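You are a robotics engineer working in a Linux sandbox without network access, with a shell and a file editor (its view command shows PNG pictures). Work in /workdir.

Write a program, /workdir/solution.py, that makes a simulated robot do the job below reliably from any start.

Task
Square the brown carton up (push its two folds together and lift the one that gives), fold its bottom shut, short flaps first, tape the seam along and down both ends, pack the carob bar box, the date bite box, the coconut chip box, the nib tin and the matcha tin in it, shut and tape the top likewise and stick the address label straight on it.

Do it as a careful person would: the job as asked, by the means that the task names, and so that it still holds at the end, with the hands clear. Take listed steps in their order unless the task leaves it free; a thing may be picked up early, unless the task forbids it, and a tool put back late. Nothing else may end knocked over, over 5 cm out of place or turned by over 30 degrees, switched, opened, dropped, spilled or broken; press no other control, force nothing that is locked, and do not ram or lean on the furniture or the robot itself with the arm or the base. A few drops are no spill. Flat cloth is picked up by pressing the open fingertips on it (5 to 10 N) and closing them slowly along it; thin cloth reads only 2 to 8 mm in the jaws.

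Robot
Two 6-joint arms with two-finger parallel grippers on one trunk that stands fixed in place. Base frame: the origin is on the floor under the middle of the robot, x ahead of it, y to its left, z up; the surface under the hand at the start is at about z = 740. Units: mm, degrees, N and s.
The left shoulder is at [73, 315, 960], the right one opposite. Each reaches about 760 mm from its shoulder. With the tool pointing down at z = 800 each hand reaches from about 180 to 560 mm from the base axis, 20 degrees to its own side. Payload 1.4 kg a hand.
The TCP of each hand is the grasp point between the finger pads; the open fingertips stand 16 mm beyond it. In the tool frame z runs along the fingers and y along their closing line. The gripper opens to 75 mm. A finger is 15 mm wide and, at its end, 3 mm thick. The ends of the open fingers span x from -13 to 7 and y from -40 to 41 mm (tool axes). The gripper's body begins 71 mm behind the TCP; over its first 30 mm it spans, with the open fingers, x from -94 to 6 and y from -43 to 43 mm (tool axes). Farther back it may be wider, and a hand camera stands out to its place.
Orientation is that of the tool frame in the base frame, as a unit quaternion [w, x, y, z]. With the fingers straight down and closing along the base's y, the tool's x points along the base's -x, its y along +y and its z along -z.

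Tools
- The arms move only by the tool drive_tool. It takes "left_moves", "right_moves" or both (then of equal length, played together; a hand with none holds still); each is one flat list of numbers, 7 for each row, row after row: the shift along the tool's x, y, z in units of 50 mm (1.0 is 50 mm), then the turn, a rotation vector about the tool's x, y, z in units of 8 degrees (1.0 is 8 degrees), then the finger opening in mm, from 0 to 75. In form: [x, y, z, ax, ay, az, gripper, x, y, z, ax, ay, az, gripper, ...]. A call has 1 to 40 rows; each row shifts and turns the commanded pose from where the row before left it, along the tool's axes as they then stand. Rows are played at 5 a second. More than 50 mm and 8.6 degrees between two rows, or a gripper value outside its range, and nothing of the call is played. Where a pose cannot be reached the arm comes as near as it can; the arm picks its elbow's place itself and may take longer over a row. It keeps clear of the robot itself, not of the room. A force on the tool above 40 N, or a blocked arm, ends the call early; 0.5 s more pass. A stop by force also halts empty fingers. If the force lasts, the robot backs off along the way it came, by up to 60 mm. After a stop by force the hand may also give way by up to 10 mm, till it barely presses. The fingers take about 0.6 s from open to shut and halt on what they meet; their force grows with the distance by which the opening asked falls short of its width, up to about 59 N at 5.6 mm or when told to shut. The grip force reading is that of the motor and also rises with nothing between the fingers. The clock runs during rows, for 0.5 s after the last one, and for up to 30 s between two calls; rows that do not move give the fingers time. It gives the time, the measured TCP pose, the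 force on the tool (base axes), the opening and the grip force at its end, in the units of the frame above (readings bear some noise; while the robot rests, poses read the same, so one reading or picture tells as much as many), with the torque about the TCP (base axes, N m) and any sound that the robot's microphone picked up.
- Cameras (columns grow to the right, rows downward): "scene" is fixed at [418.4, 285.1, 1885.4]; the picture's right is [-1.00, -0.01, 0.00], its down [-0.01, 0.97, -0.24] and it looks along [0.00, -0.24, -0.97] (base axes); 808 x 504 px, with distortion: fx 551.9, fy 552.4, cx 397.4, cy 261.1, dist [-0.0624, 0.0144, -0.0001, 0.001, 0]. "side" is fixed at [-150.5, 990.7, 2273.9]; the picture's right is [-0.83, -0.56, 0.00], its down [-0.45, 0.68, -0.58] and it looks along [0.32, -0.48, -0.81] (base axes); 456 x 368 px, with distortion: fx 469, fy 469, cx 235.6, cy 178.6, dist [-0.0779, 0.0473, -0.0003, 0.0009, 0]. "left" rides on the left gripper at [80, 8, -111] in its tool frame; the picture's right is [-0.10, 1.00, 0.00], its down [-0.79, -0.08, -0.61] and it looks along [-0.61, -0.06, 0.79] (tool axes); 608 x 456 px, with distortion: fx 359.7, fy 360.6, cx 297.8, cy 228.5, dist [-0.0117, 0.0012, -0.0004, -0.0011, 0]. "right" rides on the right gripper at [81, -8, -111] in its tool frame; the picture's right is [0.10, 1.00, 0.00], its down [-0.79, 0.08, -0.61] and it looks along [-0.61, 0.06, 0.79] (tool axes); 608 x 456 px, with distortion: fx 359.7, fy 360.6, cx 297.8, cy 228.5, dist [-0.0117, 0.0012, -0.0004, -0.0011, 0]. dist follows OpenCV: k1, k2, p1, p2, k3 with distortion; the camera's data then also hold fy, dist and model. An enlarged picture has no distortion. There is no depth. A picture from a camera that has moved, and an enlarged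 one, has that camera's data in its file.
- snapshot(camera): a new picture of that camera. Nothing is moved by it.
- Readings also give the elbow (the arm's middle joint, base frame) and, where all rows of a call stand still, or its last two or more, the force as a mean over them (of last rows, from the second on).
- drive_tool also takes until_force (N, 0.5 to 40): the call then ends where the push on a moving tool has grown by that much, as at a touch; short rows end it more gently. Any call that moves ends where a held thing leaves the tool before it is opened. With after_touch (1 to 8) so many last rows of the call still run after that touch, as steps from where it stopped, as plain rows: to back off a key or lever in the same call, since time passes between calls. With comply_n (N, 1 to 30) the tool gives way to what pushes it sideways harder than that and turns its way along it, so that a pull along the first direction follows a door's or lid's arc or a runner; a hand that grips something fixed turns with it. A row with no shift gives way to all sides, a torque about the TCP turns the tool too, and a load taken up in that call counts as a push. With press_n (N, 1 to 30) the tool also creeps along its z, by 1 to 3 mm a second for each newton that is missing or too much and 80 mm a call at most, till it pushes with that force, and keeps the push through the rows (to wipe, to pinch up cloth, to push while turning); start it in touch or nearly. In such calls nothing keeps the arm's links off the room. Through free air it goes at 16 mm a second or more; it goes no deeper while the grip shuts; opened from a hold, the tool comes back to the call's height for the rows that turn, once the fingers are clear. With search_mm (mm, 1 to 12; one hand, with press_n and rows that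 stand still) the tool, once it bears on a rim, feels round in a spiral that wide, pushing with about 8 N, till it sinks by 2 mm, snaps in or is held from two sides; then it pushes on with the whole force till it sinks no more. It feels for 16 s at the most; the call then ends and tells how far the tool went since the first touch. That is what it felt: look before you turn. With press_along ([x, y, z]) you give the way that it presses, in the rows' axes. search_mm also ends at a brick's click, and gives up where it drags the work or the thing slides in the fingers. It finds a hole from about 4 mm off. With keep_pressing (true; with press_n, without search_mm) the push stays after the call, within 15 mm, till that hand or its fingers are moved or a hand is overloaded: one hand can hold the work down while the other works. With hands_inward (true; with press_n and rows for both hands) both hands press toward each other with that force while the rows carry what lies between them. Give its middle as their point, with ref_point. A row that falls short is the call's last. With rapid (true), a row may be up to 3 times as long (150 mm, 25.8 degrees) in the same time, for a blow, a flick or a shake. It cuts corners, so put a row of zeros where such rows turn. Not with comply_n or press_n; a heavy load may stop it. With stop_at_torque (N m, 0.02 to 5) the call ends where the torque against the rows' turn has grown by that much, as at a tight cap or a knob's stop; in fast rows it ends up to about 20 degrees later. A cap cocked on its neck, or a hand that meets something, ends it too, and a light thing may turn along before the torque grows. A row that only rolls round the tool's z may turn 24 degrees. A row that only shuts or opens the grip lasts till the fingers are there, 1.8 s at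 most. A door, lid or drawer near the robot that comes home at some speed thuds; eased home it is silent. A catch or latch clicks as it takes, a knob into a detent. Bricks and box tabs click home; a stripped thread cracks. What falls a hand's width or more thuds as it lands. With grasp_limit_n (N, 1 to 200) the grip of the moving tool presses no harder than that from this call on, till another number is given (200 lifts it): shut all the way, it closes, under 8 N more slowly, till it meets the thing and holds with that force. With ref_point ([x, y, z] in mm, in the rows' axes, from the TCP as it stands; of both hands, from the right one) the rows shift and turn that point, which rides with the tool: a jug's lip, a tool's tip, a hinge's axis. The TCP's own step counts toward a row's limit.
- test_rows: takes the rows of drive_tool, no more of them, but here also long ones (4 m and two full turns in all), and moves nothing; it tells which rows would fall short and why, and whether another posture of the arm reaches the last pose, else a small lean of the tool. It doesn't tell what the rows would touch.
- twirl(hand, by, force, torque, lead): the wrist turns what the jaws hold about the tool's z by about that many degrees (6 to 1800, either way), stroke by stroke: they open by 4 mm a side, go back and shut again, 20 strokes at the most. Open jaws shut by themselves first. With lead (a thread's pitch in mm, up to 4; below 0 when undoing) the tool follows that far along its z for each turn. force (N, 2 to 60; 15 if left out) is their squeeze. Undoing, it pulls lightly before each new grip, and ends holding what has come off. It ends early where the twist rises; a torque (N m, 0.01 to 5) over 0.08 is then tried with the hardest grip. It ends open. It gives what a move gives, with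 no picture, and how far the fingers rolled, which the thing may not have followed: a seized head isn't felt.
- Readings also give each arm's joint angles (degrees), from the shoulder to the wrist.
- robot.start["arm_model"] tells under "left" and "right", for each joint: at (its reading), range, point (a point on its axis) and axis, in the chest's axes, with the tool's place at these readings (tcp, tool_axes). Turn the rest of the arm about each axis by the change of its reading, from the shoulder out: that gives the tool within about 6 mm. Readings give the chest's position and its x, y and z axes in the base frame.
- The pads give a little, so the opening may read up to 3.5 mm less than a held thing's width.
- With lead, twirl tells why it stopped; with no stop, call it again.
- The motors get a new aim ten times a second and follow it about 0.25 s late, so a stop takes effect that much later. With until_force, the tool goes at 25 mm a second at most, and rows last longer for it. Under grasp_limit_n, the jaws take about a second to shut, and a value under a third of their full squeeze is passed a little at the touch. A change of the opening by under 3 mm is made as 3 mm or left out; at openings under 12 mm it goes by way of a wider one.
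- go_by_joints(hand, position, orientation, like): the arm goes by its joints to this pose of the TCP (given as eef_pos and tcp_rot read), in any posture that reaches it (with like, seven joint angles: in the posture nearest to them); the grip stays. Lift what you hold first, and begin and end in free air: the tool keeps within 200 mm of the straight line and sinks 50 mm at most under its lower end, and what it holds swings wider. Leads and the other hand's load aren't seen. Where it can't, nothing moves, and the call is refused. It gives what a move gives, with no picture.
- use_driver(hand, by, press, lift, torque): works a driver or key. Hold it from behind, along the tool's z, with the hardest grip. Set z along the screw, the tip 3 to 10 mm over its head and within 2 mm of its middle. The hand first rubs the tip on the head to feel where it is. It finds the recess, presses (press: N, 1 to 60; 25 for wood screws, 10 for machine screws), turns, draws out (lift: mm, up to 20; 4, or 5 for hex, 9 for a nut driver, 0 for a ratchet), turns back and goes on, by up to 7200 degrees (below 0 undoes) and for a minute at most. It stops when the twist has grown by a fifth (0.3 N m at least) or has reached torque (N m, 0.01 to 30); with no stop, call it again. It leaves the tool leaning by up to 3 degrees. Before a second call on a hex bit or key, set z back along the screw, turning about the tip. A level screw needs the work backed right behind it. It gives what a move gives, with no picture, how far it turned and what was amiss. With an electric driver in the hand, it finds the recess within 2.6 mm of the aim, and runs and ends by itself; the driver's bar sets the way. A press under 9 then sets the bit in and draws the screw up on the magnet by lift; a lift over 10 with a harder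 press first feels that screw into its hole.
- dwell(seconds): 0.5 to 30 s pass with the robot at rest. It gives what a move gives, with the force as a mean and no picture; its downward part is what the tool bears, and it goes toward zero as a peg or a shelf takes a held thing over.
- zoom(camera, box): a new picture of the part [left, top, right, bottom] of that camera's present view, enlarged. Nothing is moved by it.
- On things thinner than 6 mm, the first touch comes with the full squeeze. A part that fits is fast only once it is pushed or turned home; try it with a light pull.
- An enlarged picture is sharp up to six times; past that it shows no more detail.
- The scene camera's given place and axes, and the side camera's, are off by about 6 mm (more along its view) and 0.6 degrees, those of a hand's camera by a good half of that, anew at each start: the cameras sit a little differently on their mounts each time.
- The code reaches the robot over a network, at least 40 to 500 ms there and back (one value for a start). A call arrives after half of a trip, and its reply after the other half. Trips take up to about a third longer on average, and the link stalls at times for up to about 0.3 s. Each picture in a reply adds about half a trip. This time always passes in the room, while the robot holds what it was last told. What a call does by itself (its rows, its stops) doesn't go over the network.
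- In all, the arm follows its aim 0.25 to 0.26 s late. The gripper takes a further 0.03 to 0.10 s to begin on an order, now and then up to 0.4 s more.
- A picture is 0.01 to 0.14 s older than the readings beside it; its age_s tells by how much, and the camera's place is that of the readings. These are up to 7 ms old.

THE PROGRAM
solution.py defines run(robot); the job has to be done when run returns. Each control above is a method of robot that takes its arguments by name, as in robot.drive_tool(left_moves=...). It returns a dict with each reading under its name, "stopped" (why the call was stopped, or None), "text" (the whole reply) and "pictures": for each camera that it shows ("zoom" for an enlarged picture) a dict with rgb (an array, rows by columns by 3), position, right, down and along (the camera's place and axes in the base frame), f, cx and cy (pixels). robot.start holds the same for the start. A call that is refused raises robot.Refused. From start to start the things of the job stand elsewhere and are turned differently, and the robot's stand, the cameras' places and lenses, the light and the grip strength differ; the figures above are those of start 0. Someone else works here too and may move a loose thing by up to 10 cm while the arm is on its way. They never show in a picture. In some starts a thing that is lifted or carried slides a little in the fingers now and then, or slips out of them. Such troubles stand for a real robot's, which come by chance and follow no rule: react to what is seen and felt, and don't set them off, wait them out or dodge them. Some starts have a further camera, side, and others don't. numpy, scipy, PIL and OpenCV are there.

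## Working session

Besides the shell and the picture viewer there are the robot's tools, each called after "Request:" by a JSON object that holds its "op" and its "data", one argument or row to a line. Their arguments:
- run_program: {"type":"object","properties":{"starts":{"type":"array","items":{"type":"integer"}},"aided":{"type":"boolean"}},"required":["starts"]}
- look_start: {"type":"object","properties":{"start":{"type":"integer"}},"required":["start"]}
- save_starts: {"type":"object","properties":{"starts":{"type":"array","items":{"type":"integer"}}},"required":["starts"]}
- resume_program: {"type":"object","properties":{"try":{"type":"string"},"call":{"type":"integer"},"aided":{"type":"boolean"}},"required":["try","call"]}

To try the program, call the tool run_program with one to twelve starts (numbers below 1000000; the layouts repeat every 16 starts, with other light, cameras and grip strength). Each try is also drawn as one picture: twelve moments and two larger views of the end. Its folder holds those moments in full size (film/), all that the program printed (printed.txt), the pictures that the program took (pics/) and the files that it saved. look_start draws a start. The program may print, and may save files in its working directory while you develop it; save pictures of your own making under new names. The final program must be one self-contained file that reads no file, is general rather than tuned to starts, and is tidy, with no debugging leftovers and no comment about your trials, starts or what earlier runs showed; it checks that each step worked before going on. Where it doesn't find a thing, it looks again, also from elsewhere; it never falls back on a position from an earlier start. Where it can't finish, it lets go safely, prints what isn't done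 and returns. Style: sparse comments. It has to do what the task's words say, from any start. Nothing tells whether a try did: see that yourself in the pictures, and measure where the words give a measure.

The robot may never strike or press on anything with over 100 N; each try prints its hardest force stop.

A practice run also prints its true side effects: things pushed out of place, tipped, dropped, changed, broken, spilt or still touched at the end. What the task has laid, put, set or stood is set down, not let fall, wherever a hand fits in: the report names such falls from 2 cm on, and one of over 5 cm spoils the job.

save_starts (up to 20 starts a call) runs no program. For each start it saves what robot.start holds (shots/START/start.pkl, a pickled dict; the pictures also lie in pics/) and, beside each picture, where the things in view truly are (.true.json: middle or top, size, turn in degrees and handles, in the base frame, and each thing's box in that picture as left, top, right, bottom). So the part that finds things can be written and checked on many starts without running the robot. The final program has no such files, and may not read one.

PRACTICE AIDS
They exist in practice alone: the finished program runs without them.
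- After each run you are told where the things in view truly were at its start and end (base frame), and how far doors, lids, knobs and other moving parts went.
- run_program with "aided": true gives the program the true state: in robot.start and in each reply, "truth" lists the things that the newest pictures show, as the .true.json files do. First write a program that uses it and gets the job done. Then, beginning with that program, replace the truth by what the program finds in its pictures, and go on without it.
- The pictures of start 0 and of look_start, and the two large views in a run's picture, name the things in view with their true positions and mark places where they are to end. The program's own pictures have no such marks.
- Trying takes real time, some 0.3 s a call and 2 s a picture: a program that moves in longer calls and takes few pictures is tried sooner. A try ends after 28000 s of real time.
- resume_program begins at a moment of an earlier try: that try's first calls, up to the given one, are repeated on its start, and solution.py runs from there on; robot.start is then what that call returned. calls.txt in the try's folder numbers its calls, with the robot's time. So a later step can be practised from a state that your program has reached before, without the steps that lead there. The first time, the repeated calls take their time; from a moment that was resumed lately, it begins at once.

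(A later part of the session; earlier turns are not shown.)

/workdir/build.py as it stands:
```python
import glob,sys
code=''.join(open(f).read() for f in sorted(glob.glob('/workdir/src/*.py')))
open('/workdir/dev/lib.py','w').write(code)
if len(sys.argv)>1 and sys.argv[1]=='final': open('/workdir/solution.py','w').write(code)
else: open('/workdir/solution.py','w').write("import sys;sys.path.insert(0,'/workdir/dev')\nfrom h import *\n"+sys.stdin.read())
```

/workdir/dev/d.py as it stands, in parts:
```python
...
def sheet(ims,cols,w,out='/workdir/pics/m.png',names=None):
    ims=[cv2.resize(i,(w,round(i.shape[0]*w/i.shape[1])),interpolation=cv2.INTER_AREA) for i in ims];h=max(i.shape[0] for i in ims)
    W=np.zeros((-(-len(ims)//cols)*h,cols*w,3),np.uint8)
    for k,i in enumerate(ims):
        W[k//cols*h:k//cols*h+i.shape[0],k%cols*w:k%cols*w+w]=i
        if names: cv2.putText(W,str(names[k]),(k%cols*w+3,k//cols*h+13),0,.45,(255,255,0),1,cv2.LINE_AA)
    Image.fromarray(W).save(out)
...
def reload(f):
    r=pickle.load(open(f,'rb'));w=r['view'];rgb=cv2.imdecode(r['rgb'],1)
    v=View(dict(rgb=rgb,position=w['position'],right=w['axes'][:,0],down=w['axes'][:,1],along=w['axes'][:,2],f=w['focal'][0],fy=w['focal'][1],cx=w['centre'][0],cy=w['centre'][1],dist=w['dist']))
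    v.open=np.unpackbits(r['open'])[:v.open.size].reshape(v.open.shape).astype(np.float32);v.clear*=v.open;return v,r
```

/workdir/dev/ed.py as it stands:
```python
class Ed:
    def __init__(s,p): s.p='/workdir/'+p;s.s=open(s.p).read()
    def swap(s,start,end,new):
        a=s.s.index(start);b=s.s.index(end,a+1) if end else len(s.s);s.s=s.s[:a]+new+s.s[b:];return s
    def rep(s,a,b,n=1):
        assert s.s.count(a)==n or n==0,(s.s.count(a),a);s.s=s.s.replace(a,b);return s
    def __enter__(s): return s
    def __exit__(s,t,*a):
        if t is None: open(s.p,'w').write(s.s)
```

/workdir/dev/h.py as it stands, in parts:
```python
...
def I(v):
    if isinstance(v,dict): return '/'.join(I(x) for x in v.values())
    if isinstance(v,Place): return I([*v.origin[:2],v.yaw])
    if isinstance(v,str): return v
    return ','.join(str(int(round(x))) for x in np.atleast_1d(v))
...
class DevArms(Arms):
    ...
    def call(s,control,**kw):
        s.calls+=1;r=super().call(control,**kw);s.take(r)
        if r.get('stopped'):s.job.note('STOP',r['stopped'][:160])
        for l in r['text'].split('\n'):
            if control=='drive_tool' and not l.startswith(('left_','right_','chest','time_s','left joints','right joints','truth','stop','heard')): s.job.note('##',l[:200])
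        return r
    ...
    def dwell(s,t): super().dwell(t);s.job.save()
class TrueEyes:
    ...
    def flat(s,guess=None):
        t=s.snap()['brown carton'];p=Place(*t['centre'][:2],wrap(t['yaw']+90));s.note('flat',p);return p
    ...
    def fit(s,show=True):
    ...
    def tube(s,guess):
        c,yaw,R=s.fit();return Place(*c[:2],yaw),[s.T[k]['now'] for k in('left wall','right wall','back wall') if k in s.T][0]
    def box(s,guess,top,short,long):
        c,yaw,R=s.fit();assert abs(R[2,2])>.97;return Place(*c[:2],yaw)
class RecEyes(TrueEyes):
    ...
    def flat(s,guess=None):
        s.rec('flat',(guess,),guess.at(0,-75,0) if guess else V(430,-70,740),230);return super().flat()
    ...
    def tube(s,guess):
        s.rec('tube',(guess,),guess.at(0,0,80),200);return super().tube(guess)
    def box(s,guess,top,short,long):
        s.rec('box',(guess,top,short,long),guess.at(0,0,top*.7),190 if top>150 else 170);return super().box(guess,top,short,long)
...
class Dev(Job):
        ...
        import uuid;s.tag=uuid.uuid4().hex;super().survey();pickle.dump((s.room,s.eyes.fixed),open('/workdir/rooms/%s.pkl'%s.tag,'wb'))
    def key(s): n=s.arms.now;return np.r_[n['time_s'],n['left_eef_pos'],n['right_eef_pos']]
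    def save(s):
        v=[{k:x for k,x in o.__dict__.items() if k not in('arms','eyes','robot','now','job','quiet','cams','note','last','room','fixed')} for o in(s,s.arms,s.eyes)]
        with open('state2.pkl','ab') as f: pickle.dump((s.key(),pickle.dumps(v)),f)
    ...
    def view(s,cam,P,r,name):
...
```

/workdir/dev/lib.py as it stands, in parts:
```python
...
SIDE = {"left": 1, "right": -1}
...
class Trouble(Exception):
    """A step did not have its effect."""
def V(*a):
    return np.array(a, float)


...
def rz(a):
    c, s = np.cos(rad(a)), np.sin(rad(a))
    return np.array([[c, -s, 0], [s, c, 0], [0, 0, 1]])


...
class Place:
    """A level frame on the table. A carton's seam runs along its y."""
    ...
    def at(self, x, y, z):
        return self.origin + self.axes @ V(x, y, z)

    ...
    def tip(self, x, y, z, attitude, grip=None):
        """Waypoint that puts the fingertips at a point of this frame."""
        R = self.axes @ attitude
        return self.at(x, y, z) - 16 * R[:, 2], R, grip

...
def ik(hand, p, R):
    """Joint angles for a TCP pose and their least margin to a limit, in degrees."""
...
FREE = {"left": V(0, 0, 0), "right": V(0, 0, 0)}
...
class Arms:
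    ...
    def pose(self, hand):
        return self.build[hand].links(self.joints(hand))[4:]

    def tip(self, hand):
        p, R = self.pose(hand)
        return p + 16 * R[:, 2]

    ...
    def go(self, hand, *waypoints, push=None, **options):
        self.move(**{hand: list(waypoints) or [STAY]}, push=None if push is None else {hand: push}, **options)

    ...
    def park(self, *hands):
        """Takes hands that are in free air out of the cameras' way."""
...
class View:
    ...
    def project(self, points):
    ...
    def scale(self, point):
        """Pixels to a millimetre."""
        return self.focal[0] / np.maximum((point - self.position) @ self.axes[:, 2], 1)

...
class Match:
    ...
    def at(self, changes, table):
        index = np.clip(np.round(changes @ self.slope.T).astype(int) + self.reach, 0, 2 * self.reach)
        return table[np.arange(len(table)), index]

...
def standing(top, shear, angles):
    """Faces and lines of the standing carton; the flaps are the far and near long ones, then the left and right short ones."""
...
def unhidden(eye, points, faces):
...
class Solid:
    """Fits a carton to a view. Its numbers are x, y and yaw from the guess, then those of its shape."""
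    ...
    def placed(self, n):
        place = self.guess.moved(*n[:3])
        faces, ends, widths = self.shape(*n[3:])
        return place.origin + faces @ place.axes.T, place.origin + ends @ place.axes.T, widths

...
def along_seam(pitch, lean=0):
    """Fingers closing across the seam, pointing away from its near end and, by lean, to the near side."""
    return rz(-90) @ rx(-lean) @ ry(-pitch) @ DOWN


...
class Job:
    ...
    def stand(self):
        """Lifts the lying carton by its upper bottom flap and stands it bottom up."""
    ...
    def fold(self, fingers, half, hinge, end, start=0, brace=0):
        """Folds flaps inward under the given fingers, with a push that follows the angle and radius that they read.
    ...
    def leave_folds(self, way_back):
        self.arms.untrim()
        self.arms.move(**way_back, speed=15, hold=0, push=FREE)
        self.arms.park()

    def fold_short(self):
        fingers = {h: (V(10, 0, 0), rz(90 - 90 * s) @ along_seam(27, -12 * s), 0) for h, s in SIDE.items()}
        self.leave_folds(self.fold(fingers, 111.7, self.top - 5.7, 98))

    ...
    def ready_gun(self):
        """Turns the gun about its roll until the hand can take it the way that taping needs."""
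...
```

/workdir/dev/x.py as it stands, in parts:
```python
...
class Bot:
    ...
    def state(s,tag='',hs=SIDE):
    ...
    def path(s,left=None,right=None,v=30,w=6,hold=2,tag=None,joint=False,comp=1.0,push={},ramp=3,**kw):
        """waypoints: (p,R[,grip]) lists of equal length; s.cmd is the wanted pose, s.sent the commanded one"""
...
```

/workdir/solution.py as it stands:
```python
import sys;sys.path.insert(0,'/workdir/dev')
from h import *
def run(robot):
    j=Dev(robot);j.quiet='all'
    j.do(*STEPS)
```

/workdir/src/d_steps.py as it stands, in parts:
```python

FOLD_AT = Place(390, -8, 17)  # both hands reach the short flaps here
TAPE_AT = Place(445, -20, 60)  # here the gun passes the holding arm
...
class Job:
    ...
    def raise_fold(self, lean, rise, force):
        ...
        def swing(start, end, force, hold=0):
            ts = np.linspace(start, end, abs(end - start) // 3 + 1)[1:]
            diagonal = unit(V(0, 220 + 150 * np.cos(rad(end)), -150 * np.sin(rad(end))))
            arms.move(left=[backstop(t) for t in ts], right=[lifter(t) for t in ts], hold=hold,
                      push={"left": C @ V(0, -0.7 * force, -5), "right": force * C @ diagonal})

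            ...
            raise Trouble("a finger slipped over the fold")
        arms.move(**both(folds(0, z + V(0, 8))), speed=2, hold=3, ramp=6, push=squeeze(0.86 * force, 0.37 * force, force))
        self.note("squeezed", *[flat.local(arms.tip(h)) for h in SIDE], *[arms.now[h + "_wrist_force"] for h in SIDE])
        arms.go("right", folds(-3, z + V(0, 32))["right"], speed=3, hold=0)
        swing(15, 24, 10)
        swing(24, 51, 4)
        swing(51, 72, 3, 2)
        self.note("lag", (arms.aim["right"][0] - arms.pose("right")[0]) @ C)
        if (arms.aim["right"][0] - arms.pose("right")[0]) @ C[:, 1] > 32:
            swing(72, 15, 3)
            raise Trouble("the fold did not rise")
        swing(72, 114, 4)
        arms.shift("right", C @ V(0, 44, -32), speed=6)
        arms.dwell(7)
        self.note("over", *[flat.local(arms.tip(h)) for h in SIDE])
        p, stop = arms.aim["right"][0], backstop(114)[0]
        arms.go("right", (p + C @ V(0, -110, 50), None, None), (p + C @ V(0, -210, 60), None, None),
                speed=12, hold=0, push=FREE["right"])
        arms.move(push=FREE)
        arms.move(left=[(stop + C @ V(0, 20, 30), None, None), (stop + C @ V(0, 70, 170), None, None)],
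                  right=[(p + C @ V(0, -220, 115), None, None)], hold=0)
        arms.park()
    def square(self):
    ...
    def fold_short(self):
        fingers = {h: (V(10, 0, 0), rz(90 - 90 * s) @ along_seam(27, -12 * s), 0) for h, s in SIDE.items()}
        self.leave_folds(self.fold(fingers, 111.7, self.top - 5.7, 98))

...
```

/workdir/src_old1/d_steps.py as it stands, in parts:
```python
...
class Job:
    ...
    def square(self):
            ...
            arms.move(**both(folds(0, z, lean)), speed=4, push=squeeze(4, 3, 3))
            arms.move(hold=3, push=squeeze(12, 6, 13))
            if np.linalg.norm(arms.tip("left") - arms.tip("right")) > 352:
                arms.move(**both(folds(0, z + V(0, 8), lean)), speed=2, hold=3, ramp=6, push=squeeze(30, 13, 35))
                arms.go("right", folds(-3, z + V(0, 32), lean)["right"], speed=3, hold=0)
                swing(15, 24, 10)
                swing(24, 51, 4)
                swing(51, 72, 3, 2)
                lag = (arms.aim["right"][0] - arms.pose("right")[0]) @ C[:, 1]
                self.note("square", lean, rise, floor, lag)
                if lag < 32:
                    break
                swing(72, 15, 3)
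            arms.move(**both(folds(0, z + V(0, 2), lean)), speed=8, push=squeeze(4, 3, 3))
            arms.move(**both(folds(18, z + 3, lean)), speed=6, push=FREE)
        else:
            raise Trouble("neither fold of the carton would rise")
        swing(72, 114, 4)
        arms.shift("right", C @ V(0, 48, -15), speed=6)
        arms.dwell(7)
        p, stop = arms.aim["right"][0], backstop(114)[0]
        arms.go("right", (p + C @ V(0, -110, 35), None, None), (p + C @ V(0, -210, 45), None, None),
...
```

```bash
cd /workdir && for s in 9 0 6 1; do echo "--- $s"; sed -n '/survey done/,$p' runs/103_start$s/log.txt | grep -v "gun\|handle\|below" | cut -c1-120 | head -32; done
```

```text
--- 9
== survey done #70 t92
#76 folds 5,5 -3,119,5 0,-244,14
#77 squeezed -4,114,6 -5,-240,22 0,23,13 -2,-19,-1
#81 lag 4,-10,3
#84 over -3,119,5 -6,-5,86
#91 MISSED opened carton scene 414,-18,-10 90 0.44 err 4,59,-14 true l2 b0 f0 l0 -
#92 MISSED opened carton scene 462,-25,-11 90 0.47 err 61,60,-2 true - b0 - - -
#93 saw opened carton side 464,-34,-9 89 0.69 err 62,52,0 true - b0 - - -
== square done #93 t164
#97 flap 0
#105 MISSED carton scene 382,-10,4 -10 2,-19,-6,54 0.45 err -22,63,13 true l2 b0 f0 l0 - 99,-15,0
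#106 MISSED carton scene 403,19,80 0 0,59,-22,43 0.63 err 2,105,89 true - b0 - - - 99,-15,0
#107 saw carton side 456,-38,-9 -1 60,0,0,0 0.81 err 55,47,0 true - b0 - - - 99,-15,0
== stand done #107 t192
#123 FAILED END the flaps would not stay folded ['fold_flaps']
--- 0
== survey done #70 t91
#70 slide 378,60,11
#81 saw flat carton scene 402,66,6 0.78 err 0,0,0
#81 slide 410,58,6
#92 saw flat carton scene 405,64,6 0.78 err 0,0,0
#98 folds 9,8 -3,112,10 1,-255,13
#99 squeezed -4,111,10 -2,-249,22 -5,21,8 3,-23,-3
#103 lag 5,15,-7
#106 over -4,115,9 -14,-61,110
#113 saw opened carton scene 400,43,5 91 0.78 err -1,-3,0 true l92 - - l0 r0
== square done #113 t209
#117 flap 3
#125 saw carton scene 381,-3,14 -2 8,-1,1,1 0.79 err 2,1,1 true l81 b2 f0 l0 r0
== stand done #125 t237
#146 fold 14 9/10 2,1/2,0
#147 fold 23 20/18 3,2/3,1
#148 fold 32 29/27 2,2/3,1
#149 fold 41 34/31 3,2/5,1
#150 fold 45 39/36 4,1/6,1
#151 fold 50 45/41 5,0/7,1
#152 fold 55 54/46 4,0/9,1
#153 fold 60 60/49 4,0/10,0
#154 fold 63 67/67 2,0/9,0
#155 fold 81 79/77 2,0/9,0
#156 fold 91 87/85 2,-1/10,1
#157 fold 99 90/91 3,-1/11,1
#158 fold 104 93/93 5,-2/13,2
#159 fold 104 96/106 6,-3/12,3
#160 fold 104 97/105 7,-4/11,4
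#161 fold 104 98/105 7,-4/10,4
#166 MISSED carton scene 400,-31,0 -14 1,7,55,54 0.66 err -47,13,-46 true l52 b-2 f-17 l9 r0 8,31,-95
#167 saw carton scene 440,-95,23 -6 -6,87,8,1 0.81 err -30,-40,-15 true - - f-17 l9 r0
--- 6
== survey done #69 t103
#69 slide 377,50,13
#80 saw flat carton scene 371,60,8 0.77 err -1,1,0
#86 folds 7,6 -4,114,8 -5,-248,10
#87 squeezed -5,112,8 -5,-243,20 -5,23,10 3,-21,-3
#91 lag 5,14,-4
#94 over -5,116,8 -10,-57,108
#101 saw opened carton scene 370,43,6 91 0.86 err 1,-2,0 true l92 b0 - l0 -
== square done #101 t210
#105 flap 3
#113 saw carton scene 373,-9,15 -6 2,2,2,-1 0.85 err -2,1,2 true l83 b2 f0 l0 r0
== stand done #113 t241
#134 fold 14 11/11 2,0/2,0
#135 fold 25 19/18 3,1/3,1
#136 fold 32 28/29 3,2/3,1
#137 fold 42 33/32 4,2/4,1
#138 fold 46 39/39 5,2/5,1
#139 fold 53 48/45 6,1/6,2
#140 fold 59 60/51 5,1/7,1
#141 fold 65 64/56 4,0/9,1
#142 fold 70 73/68 3,1/8,1
#143 fold 82 80/77 3,1/9,2
#144 fold 91 87/87 3,0/9,3
#145 fold 101 94/94 4,-1/10,4
#146 fold 104 97/95 5,-2/11,4
#147 fold 104 98/97 5,-2/12,4
#148 fold 104 100/106 5,-3/11,5
#153 MISSED carton scene 372,-47,-3 -3 5,-20,52,16 0.57 err 2,138,-8 true l56 b-2 f-16 l10 r0 18,7,-98
#154 MISSED carton scene 399,-71,-3 0 6,-7,91,31 0.67 err 7,173,8 true - b-2 f-16 - r0 18,-21,-96
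#155 MISSED carton side 428,-88,-4 2 66,0,91,-12 0.62 err 36,156,6 true - b-2 f-16 - r0 18,-21,-96
#159 MISSED carton hand 501,-77,-80 -1 16,91,92,90 0.61 err 118,167,-76 true l66 b-2 f-16 l10 r0 17,-22,-96
#159 FAILED END the carton was not found ['fold_flaps', 'see_box', 'box', 'seek']
--- 1
== survey done #70 t105
#70 slide 388,68,-13
#81 saw flat carton scene 404,59,-20 0.82 err 0,0,0
#81 slide 386,70,-12
#92 saw flat carton scene 399,63,-17 0.82 err 0,0,0
#92 slide 369,62,19
#103 saw flat carton scene 369,69,9 0.83 err 0,0,0
#103 slide 372,60,13
#114 saw flat carton scene 369,68,9 0.83 err 0,0,0
#114 slide 366,61,-7
#125 saw flat carton scene 370,66,7 0.83 err 0,0,0
#125 slide 371,63,19
#136 saw flat carton scene 369,66,11 0.83 err 0,0,0
#136 slide 367,64,19
#147 saw flat carton scene 369,66,11 0.83 err 0,0,0
#147 slide 374,63,19
#158 saw flat carton scene 369,66,12 0.83 err 0,0,0
#158 slide 367,63,20
#169 saw flat carton scene 367,66,14 0.83 err 0,0,0
#169 slide 370,65,18
#180 saw flat carton scene 367,66,14 0.83 err 0,0,0
#180 FAILED END the flat carton would not slide into place ['square', 'lay_out']
```

```bash
cd /workdir && python - <<'E'
import sys;sys.path.insert(0,'dev')
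from ed import Ed
with Ed('dev/h.py') as e:
    e.rep("    def key(s):",'''    def state(s,name,cam=None,r=230,z=150):
        a=s.arms;n=a.calls
        if cam: s.view(cam,s.box.at(0,0,z),r,name)
        for c in s.eyes.fixed:
            if c!=cam: a.call('snapshot',camera=c)
        T={k:t for k,t in a.truth.items() if t['seen']>n};e=TrueEyes(a);e.snap=lambda *x:T;c,yaw,R=e.fit(False);end='bottom' if R[2,2]<0.5 else 'top'
        w=[T[k]['now'] for k in('left wall','right wall') if k in T]+[180-T[k]['now'] for k in('back wall',) if k in T]
        print(name,f'#{n}',I(c+s.off-V(0,0,740)),I(yaw),'up',I(R[:,2]*100),'wall',I(w[:1]),' '.join(k[0]+I(T[k]['now']) if k in T else '-' for k in [f'{n} {end} flap' for n in('back','front','left','right')]))
    def trace(s,every=1,cam=None,**kw):
        a=s.arms;old=a.move;k=[0]
        def move(*x,**y):
            old(*x,**y);k[0]+=1
            if k[0]%every==0: s.state('t%02d'%k[0],cam,**kw)
        a.move=move
    def key(s):''',1).rep("'room','fixed')","'room','fixed','move')")
E
python build.py <<'E'
def run(robot):
    j=Dev(robot);a=j.arms;j.quiet='all'
    j.state('a');a.dwell(20);j.state('b')
    j.trace();j.stand();del a.move
    a.dwell(20);j.state('c')
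    j.trace(2,'scene');j.fold_short()
E
```

```text
(no output)
```

Request:
{"op": "resume_program", "data": {
  "try": "103_start0",
  "call": 113,
  "aided": true
}}

```text
start 0: the program ran to its end; ended at 329 s after 77 calls; force stops 0; side effects: none; picture: runs/104_start0/film.png
truly, at the start (base frame, mm): carob bar box middle [330.0, 310.0, 764.0], turned -88.0 degrees; brown carton inside top [448.0, 59.0, 818.0], turned -115.0 degrees; date bite box middle [410.0, 313.0, 766.0], turned -88.0 degrees; coconut chip box middle [485.0, 315.0, 766.0], turned -88.0 degrees; nib tin middle [555.0, 363.0, 767.0], turned -88.0 degrees; matcha tin middle [558.0, 273.0, 767.0], turned -88.0 degrees; address label middle [726.0, -340.0, 815.0], turned -100.0 degrees; brown carton back bottom flap middle [345.0, -59.0, 751.0], turned to 0.0 degrees (shut 90.0, open 0.0); brown carton back wall middle [426.0, -96.0, 751.0], turned to 178.0 degrees (shut 90.0, open 0.0); brown carton front bottom flap middle [408.0, 77.0, 742.0], turned to 0.0 degrees (shut 90.0, open 0.0); brown carton left bottom flap middle [427.0, 107.0, 748.0], turned to 0.0 degrees (shut 90.0, open 0.0); brown carton back top flap middle [506.0, -134.0, 751.0], turned to 0.0 degrees (shut 90.0, open 0.0); brown carton left wall middle [504.0, 72.0, 748.0], turned to 2.0 degrees (shut 90.0, open 0.0); brown carton front top flap middle [569.0, 2.0, 742.0], turned to 0.0 degrees (shut 90.0, open 0.0); brown carton left top flap middle [581.0, 36.0, 748.0], turned to 0.0 degrees (shut 90.0, open 0.0); snack board middle [440.0, 314.0, 744.0], turned -88.0 degrees
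truly, at the end (base frame, mm): brown carton middle [288.0, -34.0, 866.0], turned -75.0 degrees; carob bar box middle [330.0, 310.0, 764.0], turned -88.0 degrees; brown carton inside top [362.0, -14.0, 911.0], turned -75.0 degrees; date bite box middle [410.0, 313.0, 766.0], turned -88.0 degrees; coconut chip box middle [485.0, 315.0, 766.0], turned -88.0 degrees; nib tin middle [555.0, 363.0, 767.0], turned -88.0 degrees; matcha tin middle [558.0, 273.0, 767.0], turned -88.0 degrees; address label middle [726.0, -340.0, 815.0], turned -100.0 degrees; red tape gun middle [447.0, -353.0, 777.0], turned -4.0 degrees; tape gun board middle [450.0, -347.0, 744.0], turned -104.0 degrees; brown carton right wall middle [392.0, -125.0, 866.0], turned to 87.4 degrees (shut 90.0, open 0.0); brown carton right bottom flap middle [385.0, -94.0, 934.0], turned to 57.4 degrees (shut 90.0, open 0.0); brown carton front bottom flap middle [287.0, -34.0, 955.0], turned to -1.5 degrees (shut 90.0, open 0.0); snack board middle [440.0, 314.0, 744.0], turned -88.0 degrees; brown carton right top flap middle [392.0, -125.0, 782.0], turned to -0.0 degrees (shut 90.0, open 0.0); brown carton left wall middle [334.0, 91.0, 866.0], turned to 87.4 degrees (shut 90.0, open 0.0)
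truly, parts that move: brown carton back bottom flap turns from 90 (shut) to 0 (open) degrees: 0 at the start, -36.8 to 20 on the way, -2.5 at the end; brown carton back wall turns from 90 (shut) to 0 (open) degrees: 178 at the start, 45 to 178 on the way, 92.6 at the end; brown carton front bottom flap turns from 90 (shut) to 0 (open) degrees: 0 at the start, -3.9 to 0.4 on the way, -1.5 at the end; brown carton left bottom flap turns from 90 (shut) to 0 (open) degrees: 0 at the start, 0 to 114.9 on the way, 60 at the end; brown carton back top flap turns from 90 (shut) to 0 (open) degrees: 0 at the start, 0 to 1.4 on the way, 1.2 at the end; brown carton left wall turns from 90 (shut) to 0 (open) degrees: 2 at the start, 2 to 135 on the way, 87.4 at the end; brown carton front top flap turns from 90 (shut) to 0 (open) degrees: 0 at the start, 0 to 0.3 on the way, 0.3 at the end; brown carton left top flap turns from 90 (shut) to 0 (open) degrees: 0 at the start, 0 to 1 on the way, 1 at the end
resumed at 113 err 0.8
a #113 402,46,79 5 up 100,8,0 wall 92 - - l0 r0
b #116 402,46,79 5 up 100,8,0 wall 92 - - l0 r0
t01 #119 401,46,79 5 up 100,8,0 wall 92 b0 f0 l0 r0
t02 #122 401,46,79 5 up 100,8,0 wall 92 b0 f0 l0 r0
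t03 #125 421,48,93 4 up 99,7,-12 wall 91 b0 f0 l0 r0
t04 #128 433,51,84 6 up 99,10,-11 wall 91 b-37 f0 l0 r0
t05 #131 294,-26,151 15 up 56,16,-81 wall 86 b-18 f0 l0 r0
t06 #134 390,-3,126 13 up 0,-1,-100 wall 82 b20 f0 l0 r0
t07 #137 376,-6,126 13 up 0,-1,-100 wall 82 b2 f0 l0 r0
t08 #140 376,-6,126 13 up 0,-1,-100 wall 82 b2 f0 l0 r0
t09 #143 377,-3,126 14 up 1,-1,-100 wall 82 - f0 l0 r0
c #149 377,-3,126 14 up 1,-1,-100 wall 82 - f0 l0 r0
t02 #153 377,-5,126 14 up 1,0,-100 wall 82 b2 f0 l0 r0
t04 #158 377,-6,127 13 up -1,0,-100 wall 83 b2 f0 l3 r2
t06 #162 377,-7,126 14 up -1,0,-100 wall 84 b1 f0 l16 r14
t08 #166 377,-7,126 14 up -1,0,-100 wall 84 b0 f0 l22 r28
t10 #170 377,-7,126 14 up -1,0,-100 wall 84 b-3 f-2 l39 r42
t12 #174 377,-8,126 14 up -1,0,-100 wall 85 b-4 f-4 l60 r62
t14 #178 378,-10,126 14 up 0,0,-100 wall 87 b-2 f-2 l92 r89
t16 #182 377,-10,126 14 up 0,0,-100 wall 87 b-2 f-2 l115 r109
t18 #186 378,-9,126 15 up 0,-1,-100 wall 87 - f-2 - r57
```

```bash
cd /workdir && python build.py <<'E'
def run(robot):
    j=Dev(robot);a=j.arms;j.quiet='all'
    j.state('a');j.ready_gun();j.state('b','scene')
    j.trace(1,'scene');j.fold_short()
E
```

```text
(no output)
```

Request:
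{"op": "resume_program", "data": {
  "try": "103_start0",
  "call": 125,
  "aided": true
}}

```text
start 0: the program ran to its end; ended at 311 s after 86 calls; force stops 0; side effects: none; picture: runs/105_start0/film.png
truly, at the start (base frame, mm): carob bar box middle [330.0, 310.0, 764.0], turned -88.0 degrees; brown carton inside top [448.0, 59.0, 818.0], turned -115.0 degrees; date bite box middle [410.0, 313.0, 766.0], turned -88.0 degrees; coconut chip box middle [485.0, 315.0, 766.0], turned -88.0 degrees; nib tin middle [555.0, 363.0, 767.0], turned -88.0 degrees; matcha tin middle [558.0, 273.0, 767.0], turned -88.0 degrees; address label middle [726.0, -340.0, 815.0], turned -100.0 degrees; brown carton back bottom flap middle [345.0, -59.0, 751.0], turned to 0.0 degrees (shut 90.0, open 0.0); brown carton back wall middle [426.0, -96.0, 751.0], turned to 178.0 degrees (shut 90.0, open 0.0); brown carton front bottom flap middle [408.0, 77.0, 742.0], turned to 0.0 degrees (shut 90.0, open 0.0); brown carton left bottom flap middle [427.0, 107.0, 748.0], turned to 0.0 degrees (shut 90.0, open 0.0); brown carton back top flap middle [506.0, -134.0, 751.0], turned to 0.0 degrees (shut 90.0, open 0.0); brown carton left wall middle [504.0, 72.0, 748.0], turned to 2.0 degrees (shut 90.0, open 0.0); brown carton front top flap middle [569.0, 2.0, 742.0], turned to 0.0 degrees (shut 90.0, open 0.0); brown carton left top flap middle [581.0, 36.0, 748.0], turned to 0.0 degrees (shut 90.0, open 0.0); snack board middle [440.0, 314.0, 744.0], turned -88.0 degrees
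truly, at the end (base frame, mm): brown carton middle [305.0, -70.0, 866.0], turned -44.0 degrees; carob bar box middle [330.0, 310.0, 764.0], turned -88.0 degrees; brown carton inside top [358.0, -14.0, 911.0], turned -44.0 degrees; date bite box middle [410.0, 313.0, 766.0], turned -88.0 degrees; coconut chip box middle [485.0, 315.0, 766.0], turned -88.0 degrees; nib tin middle [555.0, 363.0, 767.0], turned -88.0 degrees; matcha tin middle [558.0, 273.0, 767.0], turned -88.0 degrees; address label middle [726.0, -340.0, 815.0], turned -100.0 degrees; red tape gun middle [468.0, -380.0, 777.0], turned 52.0 degrees; tape gun board middle [450.0, -347.0, 744.0], turned -104.0 degrees; brown carton front bottom flap middle [297.0, -78.0, 954.0], turned to -17.0 degrees (shut 90.0, open 0.0); brown carton right bottom flap middle [459.0, -129.0, 951.0], turned to 1.2 degrees (shut 90.0, open 0.0); brown carton right wall middle [459.0, -130.0, 866.0], turned to 56.0 degrees (shut 90.0, open 0.0); snack board middle [440.0, 314.0, 744.0], turned -88.0 degrees; brown carton right top flap middle [459.0, -130.0, 782.0], turned to -0.4 degrees (shut 90.0, open 0.0); brown carton front top flap middle [305.0, -70.0, 778.0], turned to 0.1 degrees (shut 90.0, open 0.0)
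truly, parts that move: brown carton back bottom flap turns from 90 (shut) to 0 (open) degrees: 0 at the start, -37.3 to 20.9 on the way, -1.9 at the end; brown carton back wall turns from 90 (shut) to 0 (open) degrees: 178 at the start, 88.5 to 178 on the way, 124.3 at the end; brown carton front bottom flap turns from 90 (shut) to 0 (open) degrees: 0 at the start, -38.3 to 0.4 on the way, -17 at the end; brown carton left bottom flap turns from 90 (shut) to 0 (open) degrees: 0 at the start, 0 to 23.5 on the way, 9.7 at the end; brown carton back top flap turns from 90 (shut) to 0 (open) degrees: 0 at the start, 0 to 4 on the way, 0.2 at the end; brown carton left wall turns from 90 (shut) to 0 (open) degrees: 2 at the start, 2 to 91.5 on the way, 55.7 at the end; brown carton front top flap turns from 90 (shut) to 0 (open) degrees: 0 at the start, 0 to 1.4 on the way, 0.1 at the end; brown carton left top flap turns from 90 (shut) to 0 (open) degrees: 0 at the start, 0 to 1 on the way, 1 at the end
resumed at 125 err 1.2
a #125 379,0,126 14 up 1,-1,-100 wall 81 - f0 l0 r0
b #143 379,0,126 14 up 1,-1,-100 wall 81 - f0 l0 r0
t01 #147 377,-3,126 13 up -1,0,-100 wall 81 b2 f0 l0 r0
t02 #150 379,-3,126 13 up 1,0,-100 wall 81 b2 f0 l0 r0
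t03 #153 379,-3,126 13 up 1,0,-100 wall 81 b2 f0 l0 r0
t04 #156 378,-4,126 13 up -1,0,-100 wall 82 b2 f0 l3 r2
t05 #159 377,-5,127 13 up -1,0,-100 wall 83 b1 f0 l13 r12
t06 #162 394,0,126 20 up -2,0,-100 wall 74 b-1 f-2 l16 r14
t07 #165 402,-1,126 27 up -3,-2,-100 wall 59 b-5 f-6 l16 r13
t08 #168 410,-5,127 29 up -4,-3,-100 wall 49 b-6 f-10 l17 r11
t09 #171 410,-8,127 28 up -4,-3,-100 wall 42 b-6 f-12 l17 r10
t10 #174 405,-11,127 27 up -5,-4,-100 wall 34 b-6 f-14 l17 r9
t11 #177 405,-11,127 27 up -6,-5,-100 wall 32 b-6 f-15 l18 r9
t12 #180 406,-11,127 27 up -5,-5,-100 wall 31 b-6 f-16 l19 r9
t13 #183 394,-6,127 27 up -4,-4,-100 wall 26 b-7 f-18 l18 r9
t14 #186 392,-11,127 26 up -5,-4,-100 wall 21 b-7 f-22 l18 r8
t15 #189 391,-14,127 25 up -7,-5,-100 wall 17 b-6 f-26 l18 r7
t16 #192 393,-13,127 25 up -6,-4,-100 wall 15 b-5 f-29 l20 r6
t17 #195 395,-12,126 25 up -6,-5,-100 wall 14 b-5 f-30 l22 r5
t18 #198 400,-8,126 28 up 3,3,-100 wall 15 b-6 f-38 l23 r7
t19 #201 406,-3,127 25 up 10,10,-99 wall 14 b-6 f-38 l24 r7
t20 #204 397,-32,137 30 up 6,-9,-99 wall 56 b-2 f-17 l10 r2
t21 #207 398,-26,127 34 up 0,0,-100 wall 56 - f-17 - r1
```

```bash
cd /workdir && python - <<'E'
import sys;sys.path.insert(0,'/workdir/dev')
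from d import *
for P in(Place(370,-8,17),Place(390,-8,17),Place(410,-8,17),Place(390,-35,17),Place(390,-8,5)):
  for pitch in(20,27,35):
    o=[]
    for h,s in SIDE.items():
        A=rz(90-90*s)@along_seam(pitch)
        o.append(I([ik(h,*P.tip(0,s*y,179+z,A)[:2])[1] for y,z in((141,102),(141,85),(141,52),(80,42),(60,0),(110,107))]))
    print(P,pitch,*o)
E
python build.py <<'E'
def run(robot):
    j=Dev(robot);a=arms=j.arms;j.quiet='all';flat=j.box;C=flat.axes
    a.dwell(25)
    p,stop=a.aim['right'][0],a.aim['left'][0]
    arms.go("right", (p + C @ V(0, -110, 50), None, None), (p + C @ V(0, -210, 60), None, None),speed=12, hold=0, push=FREE["right"])
    arms.move(push=FREE)
    arms.move(left=[(stop + C @ V(0, 20, 30), None, None), (stop + C @ V(0, 70, 170), None, None)],right=[(p + C @ V(0, -220, 115), None, None)], hold=0)
    arms.park();j.state('a');j.box=j.eyes.tube(j.box)[0];j.stand();j.state('b')
    fingers = {h: (V(0, 0, 0), rz(90 - 90 * s) @ along_seam(27), 52) for h, s in SIDE.items()}
    j.trace(2)
    j.leave_folds(j.fold(fingers, 111.7, j.top - 5.7, 98))
E
```

```text
370,-8,17 20 14,18,26,28,37,13 -7,-2,6,11,21,-7
370,-8,17 27 20,24,31,36,45,20 -7,-3,6,13,24,-6
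370,-8,17 35 27,31,38,45,55,28 -8,-4,5,14,26,-6
390,-8,17 20 13,17,25,27,35,12 -12,-6,3,8,19,-12
390,-8,17 27 19,23,31,35,44,19 -12,-6,3,10,21,-11
390,-8,17 35 26,30,38,44,54,27 -12,-7,2,11,23,-10
410,-8,17 20 12,16,24,25,33,10 -19,-11,0,5,16,-23
410,-8,17 27 18,22,30,33,42,18 -19,-11,-1,6,18,-19
410,-8,17 35 26,30,37,42,52,26 -20,-12,-2,8,19,-17
390,-35,17 20 14,18,25,26,34,12 -11,-6,3,8,19,-11
390,-35,17 27 21,25,32,35,44,20 -13,-7,2,9,20,-11
390,-35,17 35 29,33,40,45,54,29 -15,-9,-1,9,21,-12
390,-8,5 20 7,11,19,21,30,6 0,4,12,16,26,-1
390,-8,5 27 11,16,23,28,37,11 2,6,14,20,30,2
390,-8,5 35 16,20,28,35,45,18 4,8,16,24,35,6
```

Request:
{"op": "resume_program", "data": {
  "try": "103_start0",
  "call": 106,
  "aided": true
}}

```text
start 0: the program ran to its end; ended at 308 s after 59 calls; force stops 0; side effects: none; picture: runs/106_start0/film.png
truly, at the start (base frame, mm): carob bar box middle [330.0, 310.0, 764.0], turned -88.0 degrees; brown carton inside top [448.0, 59.0, 818.0], turned -115.0 degrees; date bite box middle [410.0, 313.0, 766.0], turned -88.0 degrees; coconut chip box middle [485.0, 315.0, 766.0], turned -88.0 degrees; nib tin middle [555.0, 363.0, 767.0], turned -88.0 degrees; matcha tin middle [558.0, 273.0, 767.0], turned -88.0 degrees; address label middle [726.0, -340.0, 815.0], turned -100.0 degrees; brown carton back bottom flap middle [345.0, -59.0, 751.0], turned to 0.0 degrees (shut 90.0, open 0.0); brown carton back wall middle [426.0, -96.0, 751.0], turned to 178.0 degrees (shut 90.0, open 0.0); brown carton front bottom flap middle [408.0, 77.0, 742.0], turned to 0.0 degrees (shut 90.0, open 0.0); brown carton left bottom flap middle [427.0, 107.0, 748.0], turned to 0.0 degrees (shut 90.0, open 0.0); brown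 carton back top flap middle [506.0, -134.0, 751.0], turned to 0.0 degrees (shut 90.0, open 0.0); brown carton left wall middle [504.0, 72.0, 748.0], turned to 2.0 degrees (shut 90.0, open 0.0); brown carton front top flap middle [569.0, 2.0, 742.0], turned to 0.0 degrees (shut 90.0, open 0.0); brown carton left top flap middle [581.0, 36.0, 748.0], turned to 0.0 degrees (shut 90.0, open 0.0); snack board middle [440.0, 314.0, 744.0], turned -88.0 degrees
truly, at the end (base frame, mm): brown carton middle [286.0, -31.0, 866.0], turned -74.0 degrees; carob bar box middle [330.0, 310.0, 764.0], turned -88.0 degrees; brown carton inside top [359.0, -10.0, 911.0], turned -74.0 degrees; date bite box middle [410.0, 313.0, 766.0], turned -88.0 degrees; coconut chip box middle [485.0, 315.0, 766.0], turned -88.0 degrees; nib tin middle [555.0, 363.0, 767.0], turned -88.0 degrees; matcha tin middle [558.0, 273.0, 767.0], turned -88.0 degrees; address label middle [726.0, -340.0, 815.0], turned -100.0 degrees; red tape gun middle [447.0, -353.0, 777.0], turned -4.0 degrees; tape gun board middle [450.0, -347.0, 744.0], turned -104.0 degrees; brown carton right wall middle [391.0, -121.0, 866.0], turned to 87.6 degrees (shut 90.0, open 0.0); brown carton right bottom flap middle [383.0, -90.0, 934.0], turned to 56.7 degrees (shut 90.0, open 0.0); snack board middle [440.0, 314.0, 744.0], turned -88.0 degrees; brown carton front bottom flap middle [286.0, -31.0, 955.0], turned to 0.4 degrees (shut 90.0, open 0.0); brown carton right top flap middle [391.0, -121.0, 782.0], turned to -0.0 degrees (shut 90.0, open 0.0); brown carton left wall middle [330.0, 94.0, 866.0], turned to 87.6 degrees (shut 90.0, open 0.0)
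truly, parts that move: brown carton back bottom flap turns from 90 (shut) to 0 (open) degrees: 0 at the start, -36.7 to 20.4 on the way, 1 at the end; brown carton back wall turns from 90 (shut) to 0 (open) degrees: 178 at the start, 45 to 178 on the way, 92.4 at the end; brown carton front bottom flap turns from 90 (shut) to 0 (open) degrees: 0 at the start, 0 to 0.4 on the way, 0.4 at the end; brown carton left bottom flap turns from 90 (shut) to 0 (open) degrees: 0 at the start, 0 to 108.9 on the way, 58 at the end; brown carton back top flap turns from 90 (shut) to 0 (open) degrees: 0 at the start, 0 to 3.1 on the way, 0.8 at the end; brown carton left wall turns from 90 (shut) to 0 (open) degrees: 2 at the start, 2 to 135 on the way, 87.6 at the end; brown carton front top flap turns from 90 (shut) to 0 (open) degrees: 0 at the start, 0 to 0.3 on the way, 0.3 at the end; brown carton left top flap turns from 90 (shut) to 0 (open) degrees: 0 at the start, 0 to 1 on the way, 1 at the end
resumed at 106 err 0.9
a #113 402,47,79 5 up 100,8,0 wall 92 - - l0 r0
b #128 376,-3,126 14 up 1,-1,-100 wall 83 - f0 l0 r0
t02 #132 376,-5,126 13 up 1,0,-100 wall 83 b2 f0 l0 r0
t04 #136 375,-7,126 14 up -1,0,-100 wall 84 b2 f0 l4 r4
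t06 #140 374,-7,126 15 up 0,0,-100 wall 88 b2 f0 l16 r14
t08 #144 375,-7,126 15 up 0,0,-100 wall 88 b2 f0 l26 r26
t10 #148 374,-7,126 15 up 0,0,-100 wall 88 b1 f0 l43 r44
t12 #152 375,-7,126 15 up 0,0,-100 wall 88 b1 f0 l74 r70
t14 #156 374,-7,126 15 up 0,0,-100 wall 88 b1 f0 l105 r103
t16 #160 375,-6,126 15 up 0,0,-100 wall 88 b1 f0 l58 r57
```

```bash
cd /workdir && python - <<'E'
import sys;sys.path.insert(0,'dev')
from ed import Ed
with Ed('src/d_steps.py') as e:
    e.rep('''        fingers = {h: (V(10, 0, 0), rz(90 - 90 * s) @ along_seam(27, -12 * s), 0) for h, s in SIDE.items()}
''','''        """Two spread fingertips on each flap also keep the walls square."""
        fingers = {h: (V(0, 0, 0), rz(90 - 90 * s) @ along_seam(27), 52) for h, s in SIDE.items()}
''').rep("Place(390, -8, 17)","Place(388, -8, 13)").rep("arms.dwell(7)","arms.dwell(12)")
    e.rep('''        if (arms.aim["right"][0] - arms.pose("right")[0]) @ C[:, 1] > 32:
            swing(72, 15, 3)
            raise Trouble("the fold did not rise")
''','''        lag = (arms.aim["right"][0] - arms.pose("right")[0]) @ C[:, 1]
        if lag > 32:
            swing(72, 15, 3)
        if not 0 < lag < 32:
            raise Trouble("the fold did not rise")
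''')
with Ed('dev/d.py') as e:
    e.s+='''
def overlay(v,r,found=None):
    f=found or r['found'];im=v.rgb.copy()
    so=Solid(v,lying,f[0],[f[1]]) if len(f)==2 else Solid(v,lambda s,*a:standing(r['top'],s,a),f[0],[f[1],*f[2]])
    F,E,_=so.placed(so.n)
    for e in v.project(E[unhidden(v.position,E.mean(1),F)]): cv2.line(im,*np.round(e).astype(int).tolist(),(0,255,0),1,cv2.LINE_AA)
    return im,so
'''
E
echo | python build.py; python - <<'E'
import sys;sys.path.insert(0,'/workdir/dev')
from d import *
fs=['103_start9/saw_0093','103_start9/saw_0107','103_start0/saw_0167','103_start0/saw_0125','103_start6/saw_0113','101_start9/saw_0258']
ims=[]
for f in fs:
    v,r=reload(glob.glob(f'/workdir/runs/{f}*')[0]);im,so=overlay(v,r);ims.append(im);print(v.size,v.scale(r['found'][0].origin))
sheet(ims,3,540,names=fs)
E
```

```text
[456. 373.] 0.6286531599261929
[456. 373.] 0.649603440258561
[808. 507.] 0.8044941740493532
[808. 507.] 1.2156918483889
[808. 507.] 1.1989083204522248
[456. 373.] 0.6142154121075508
```

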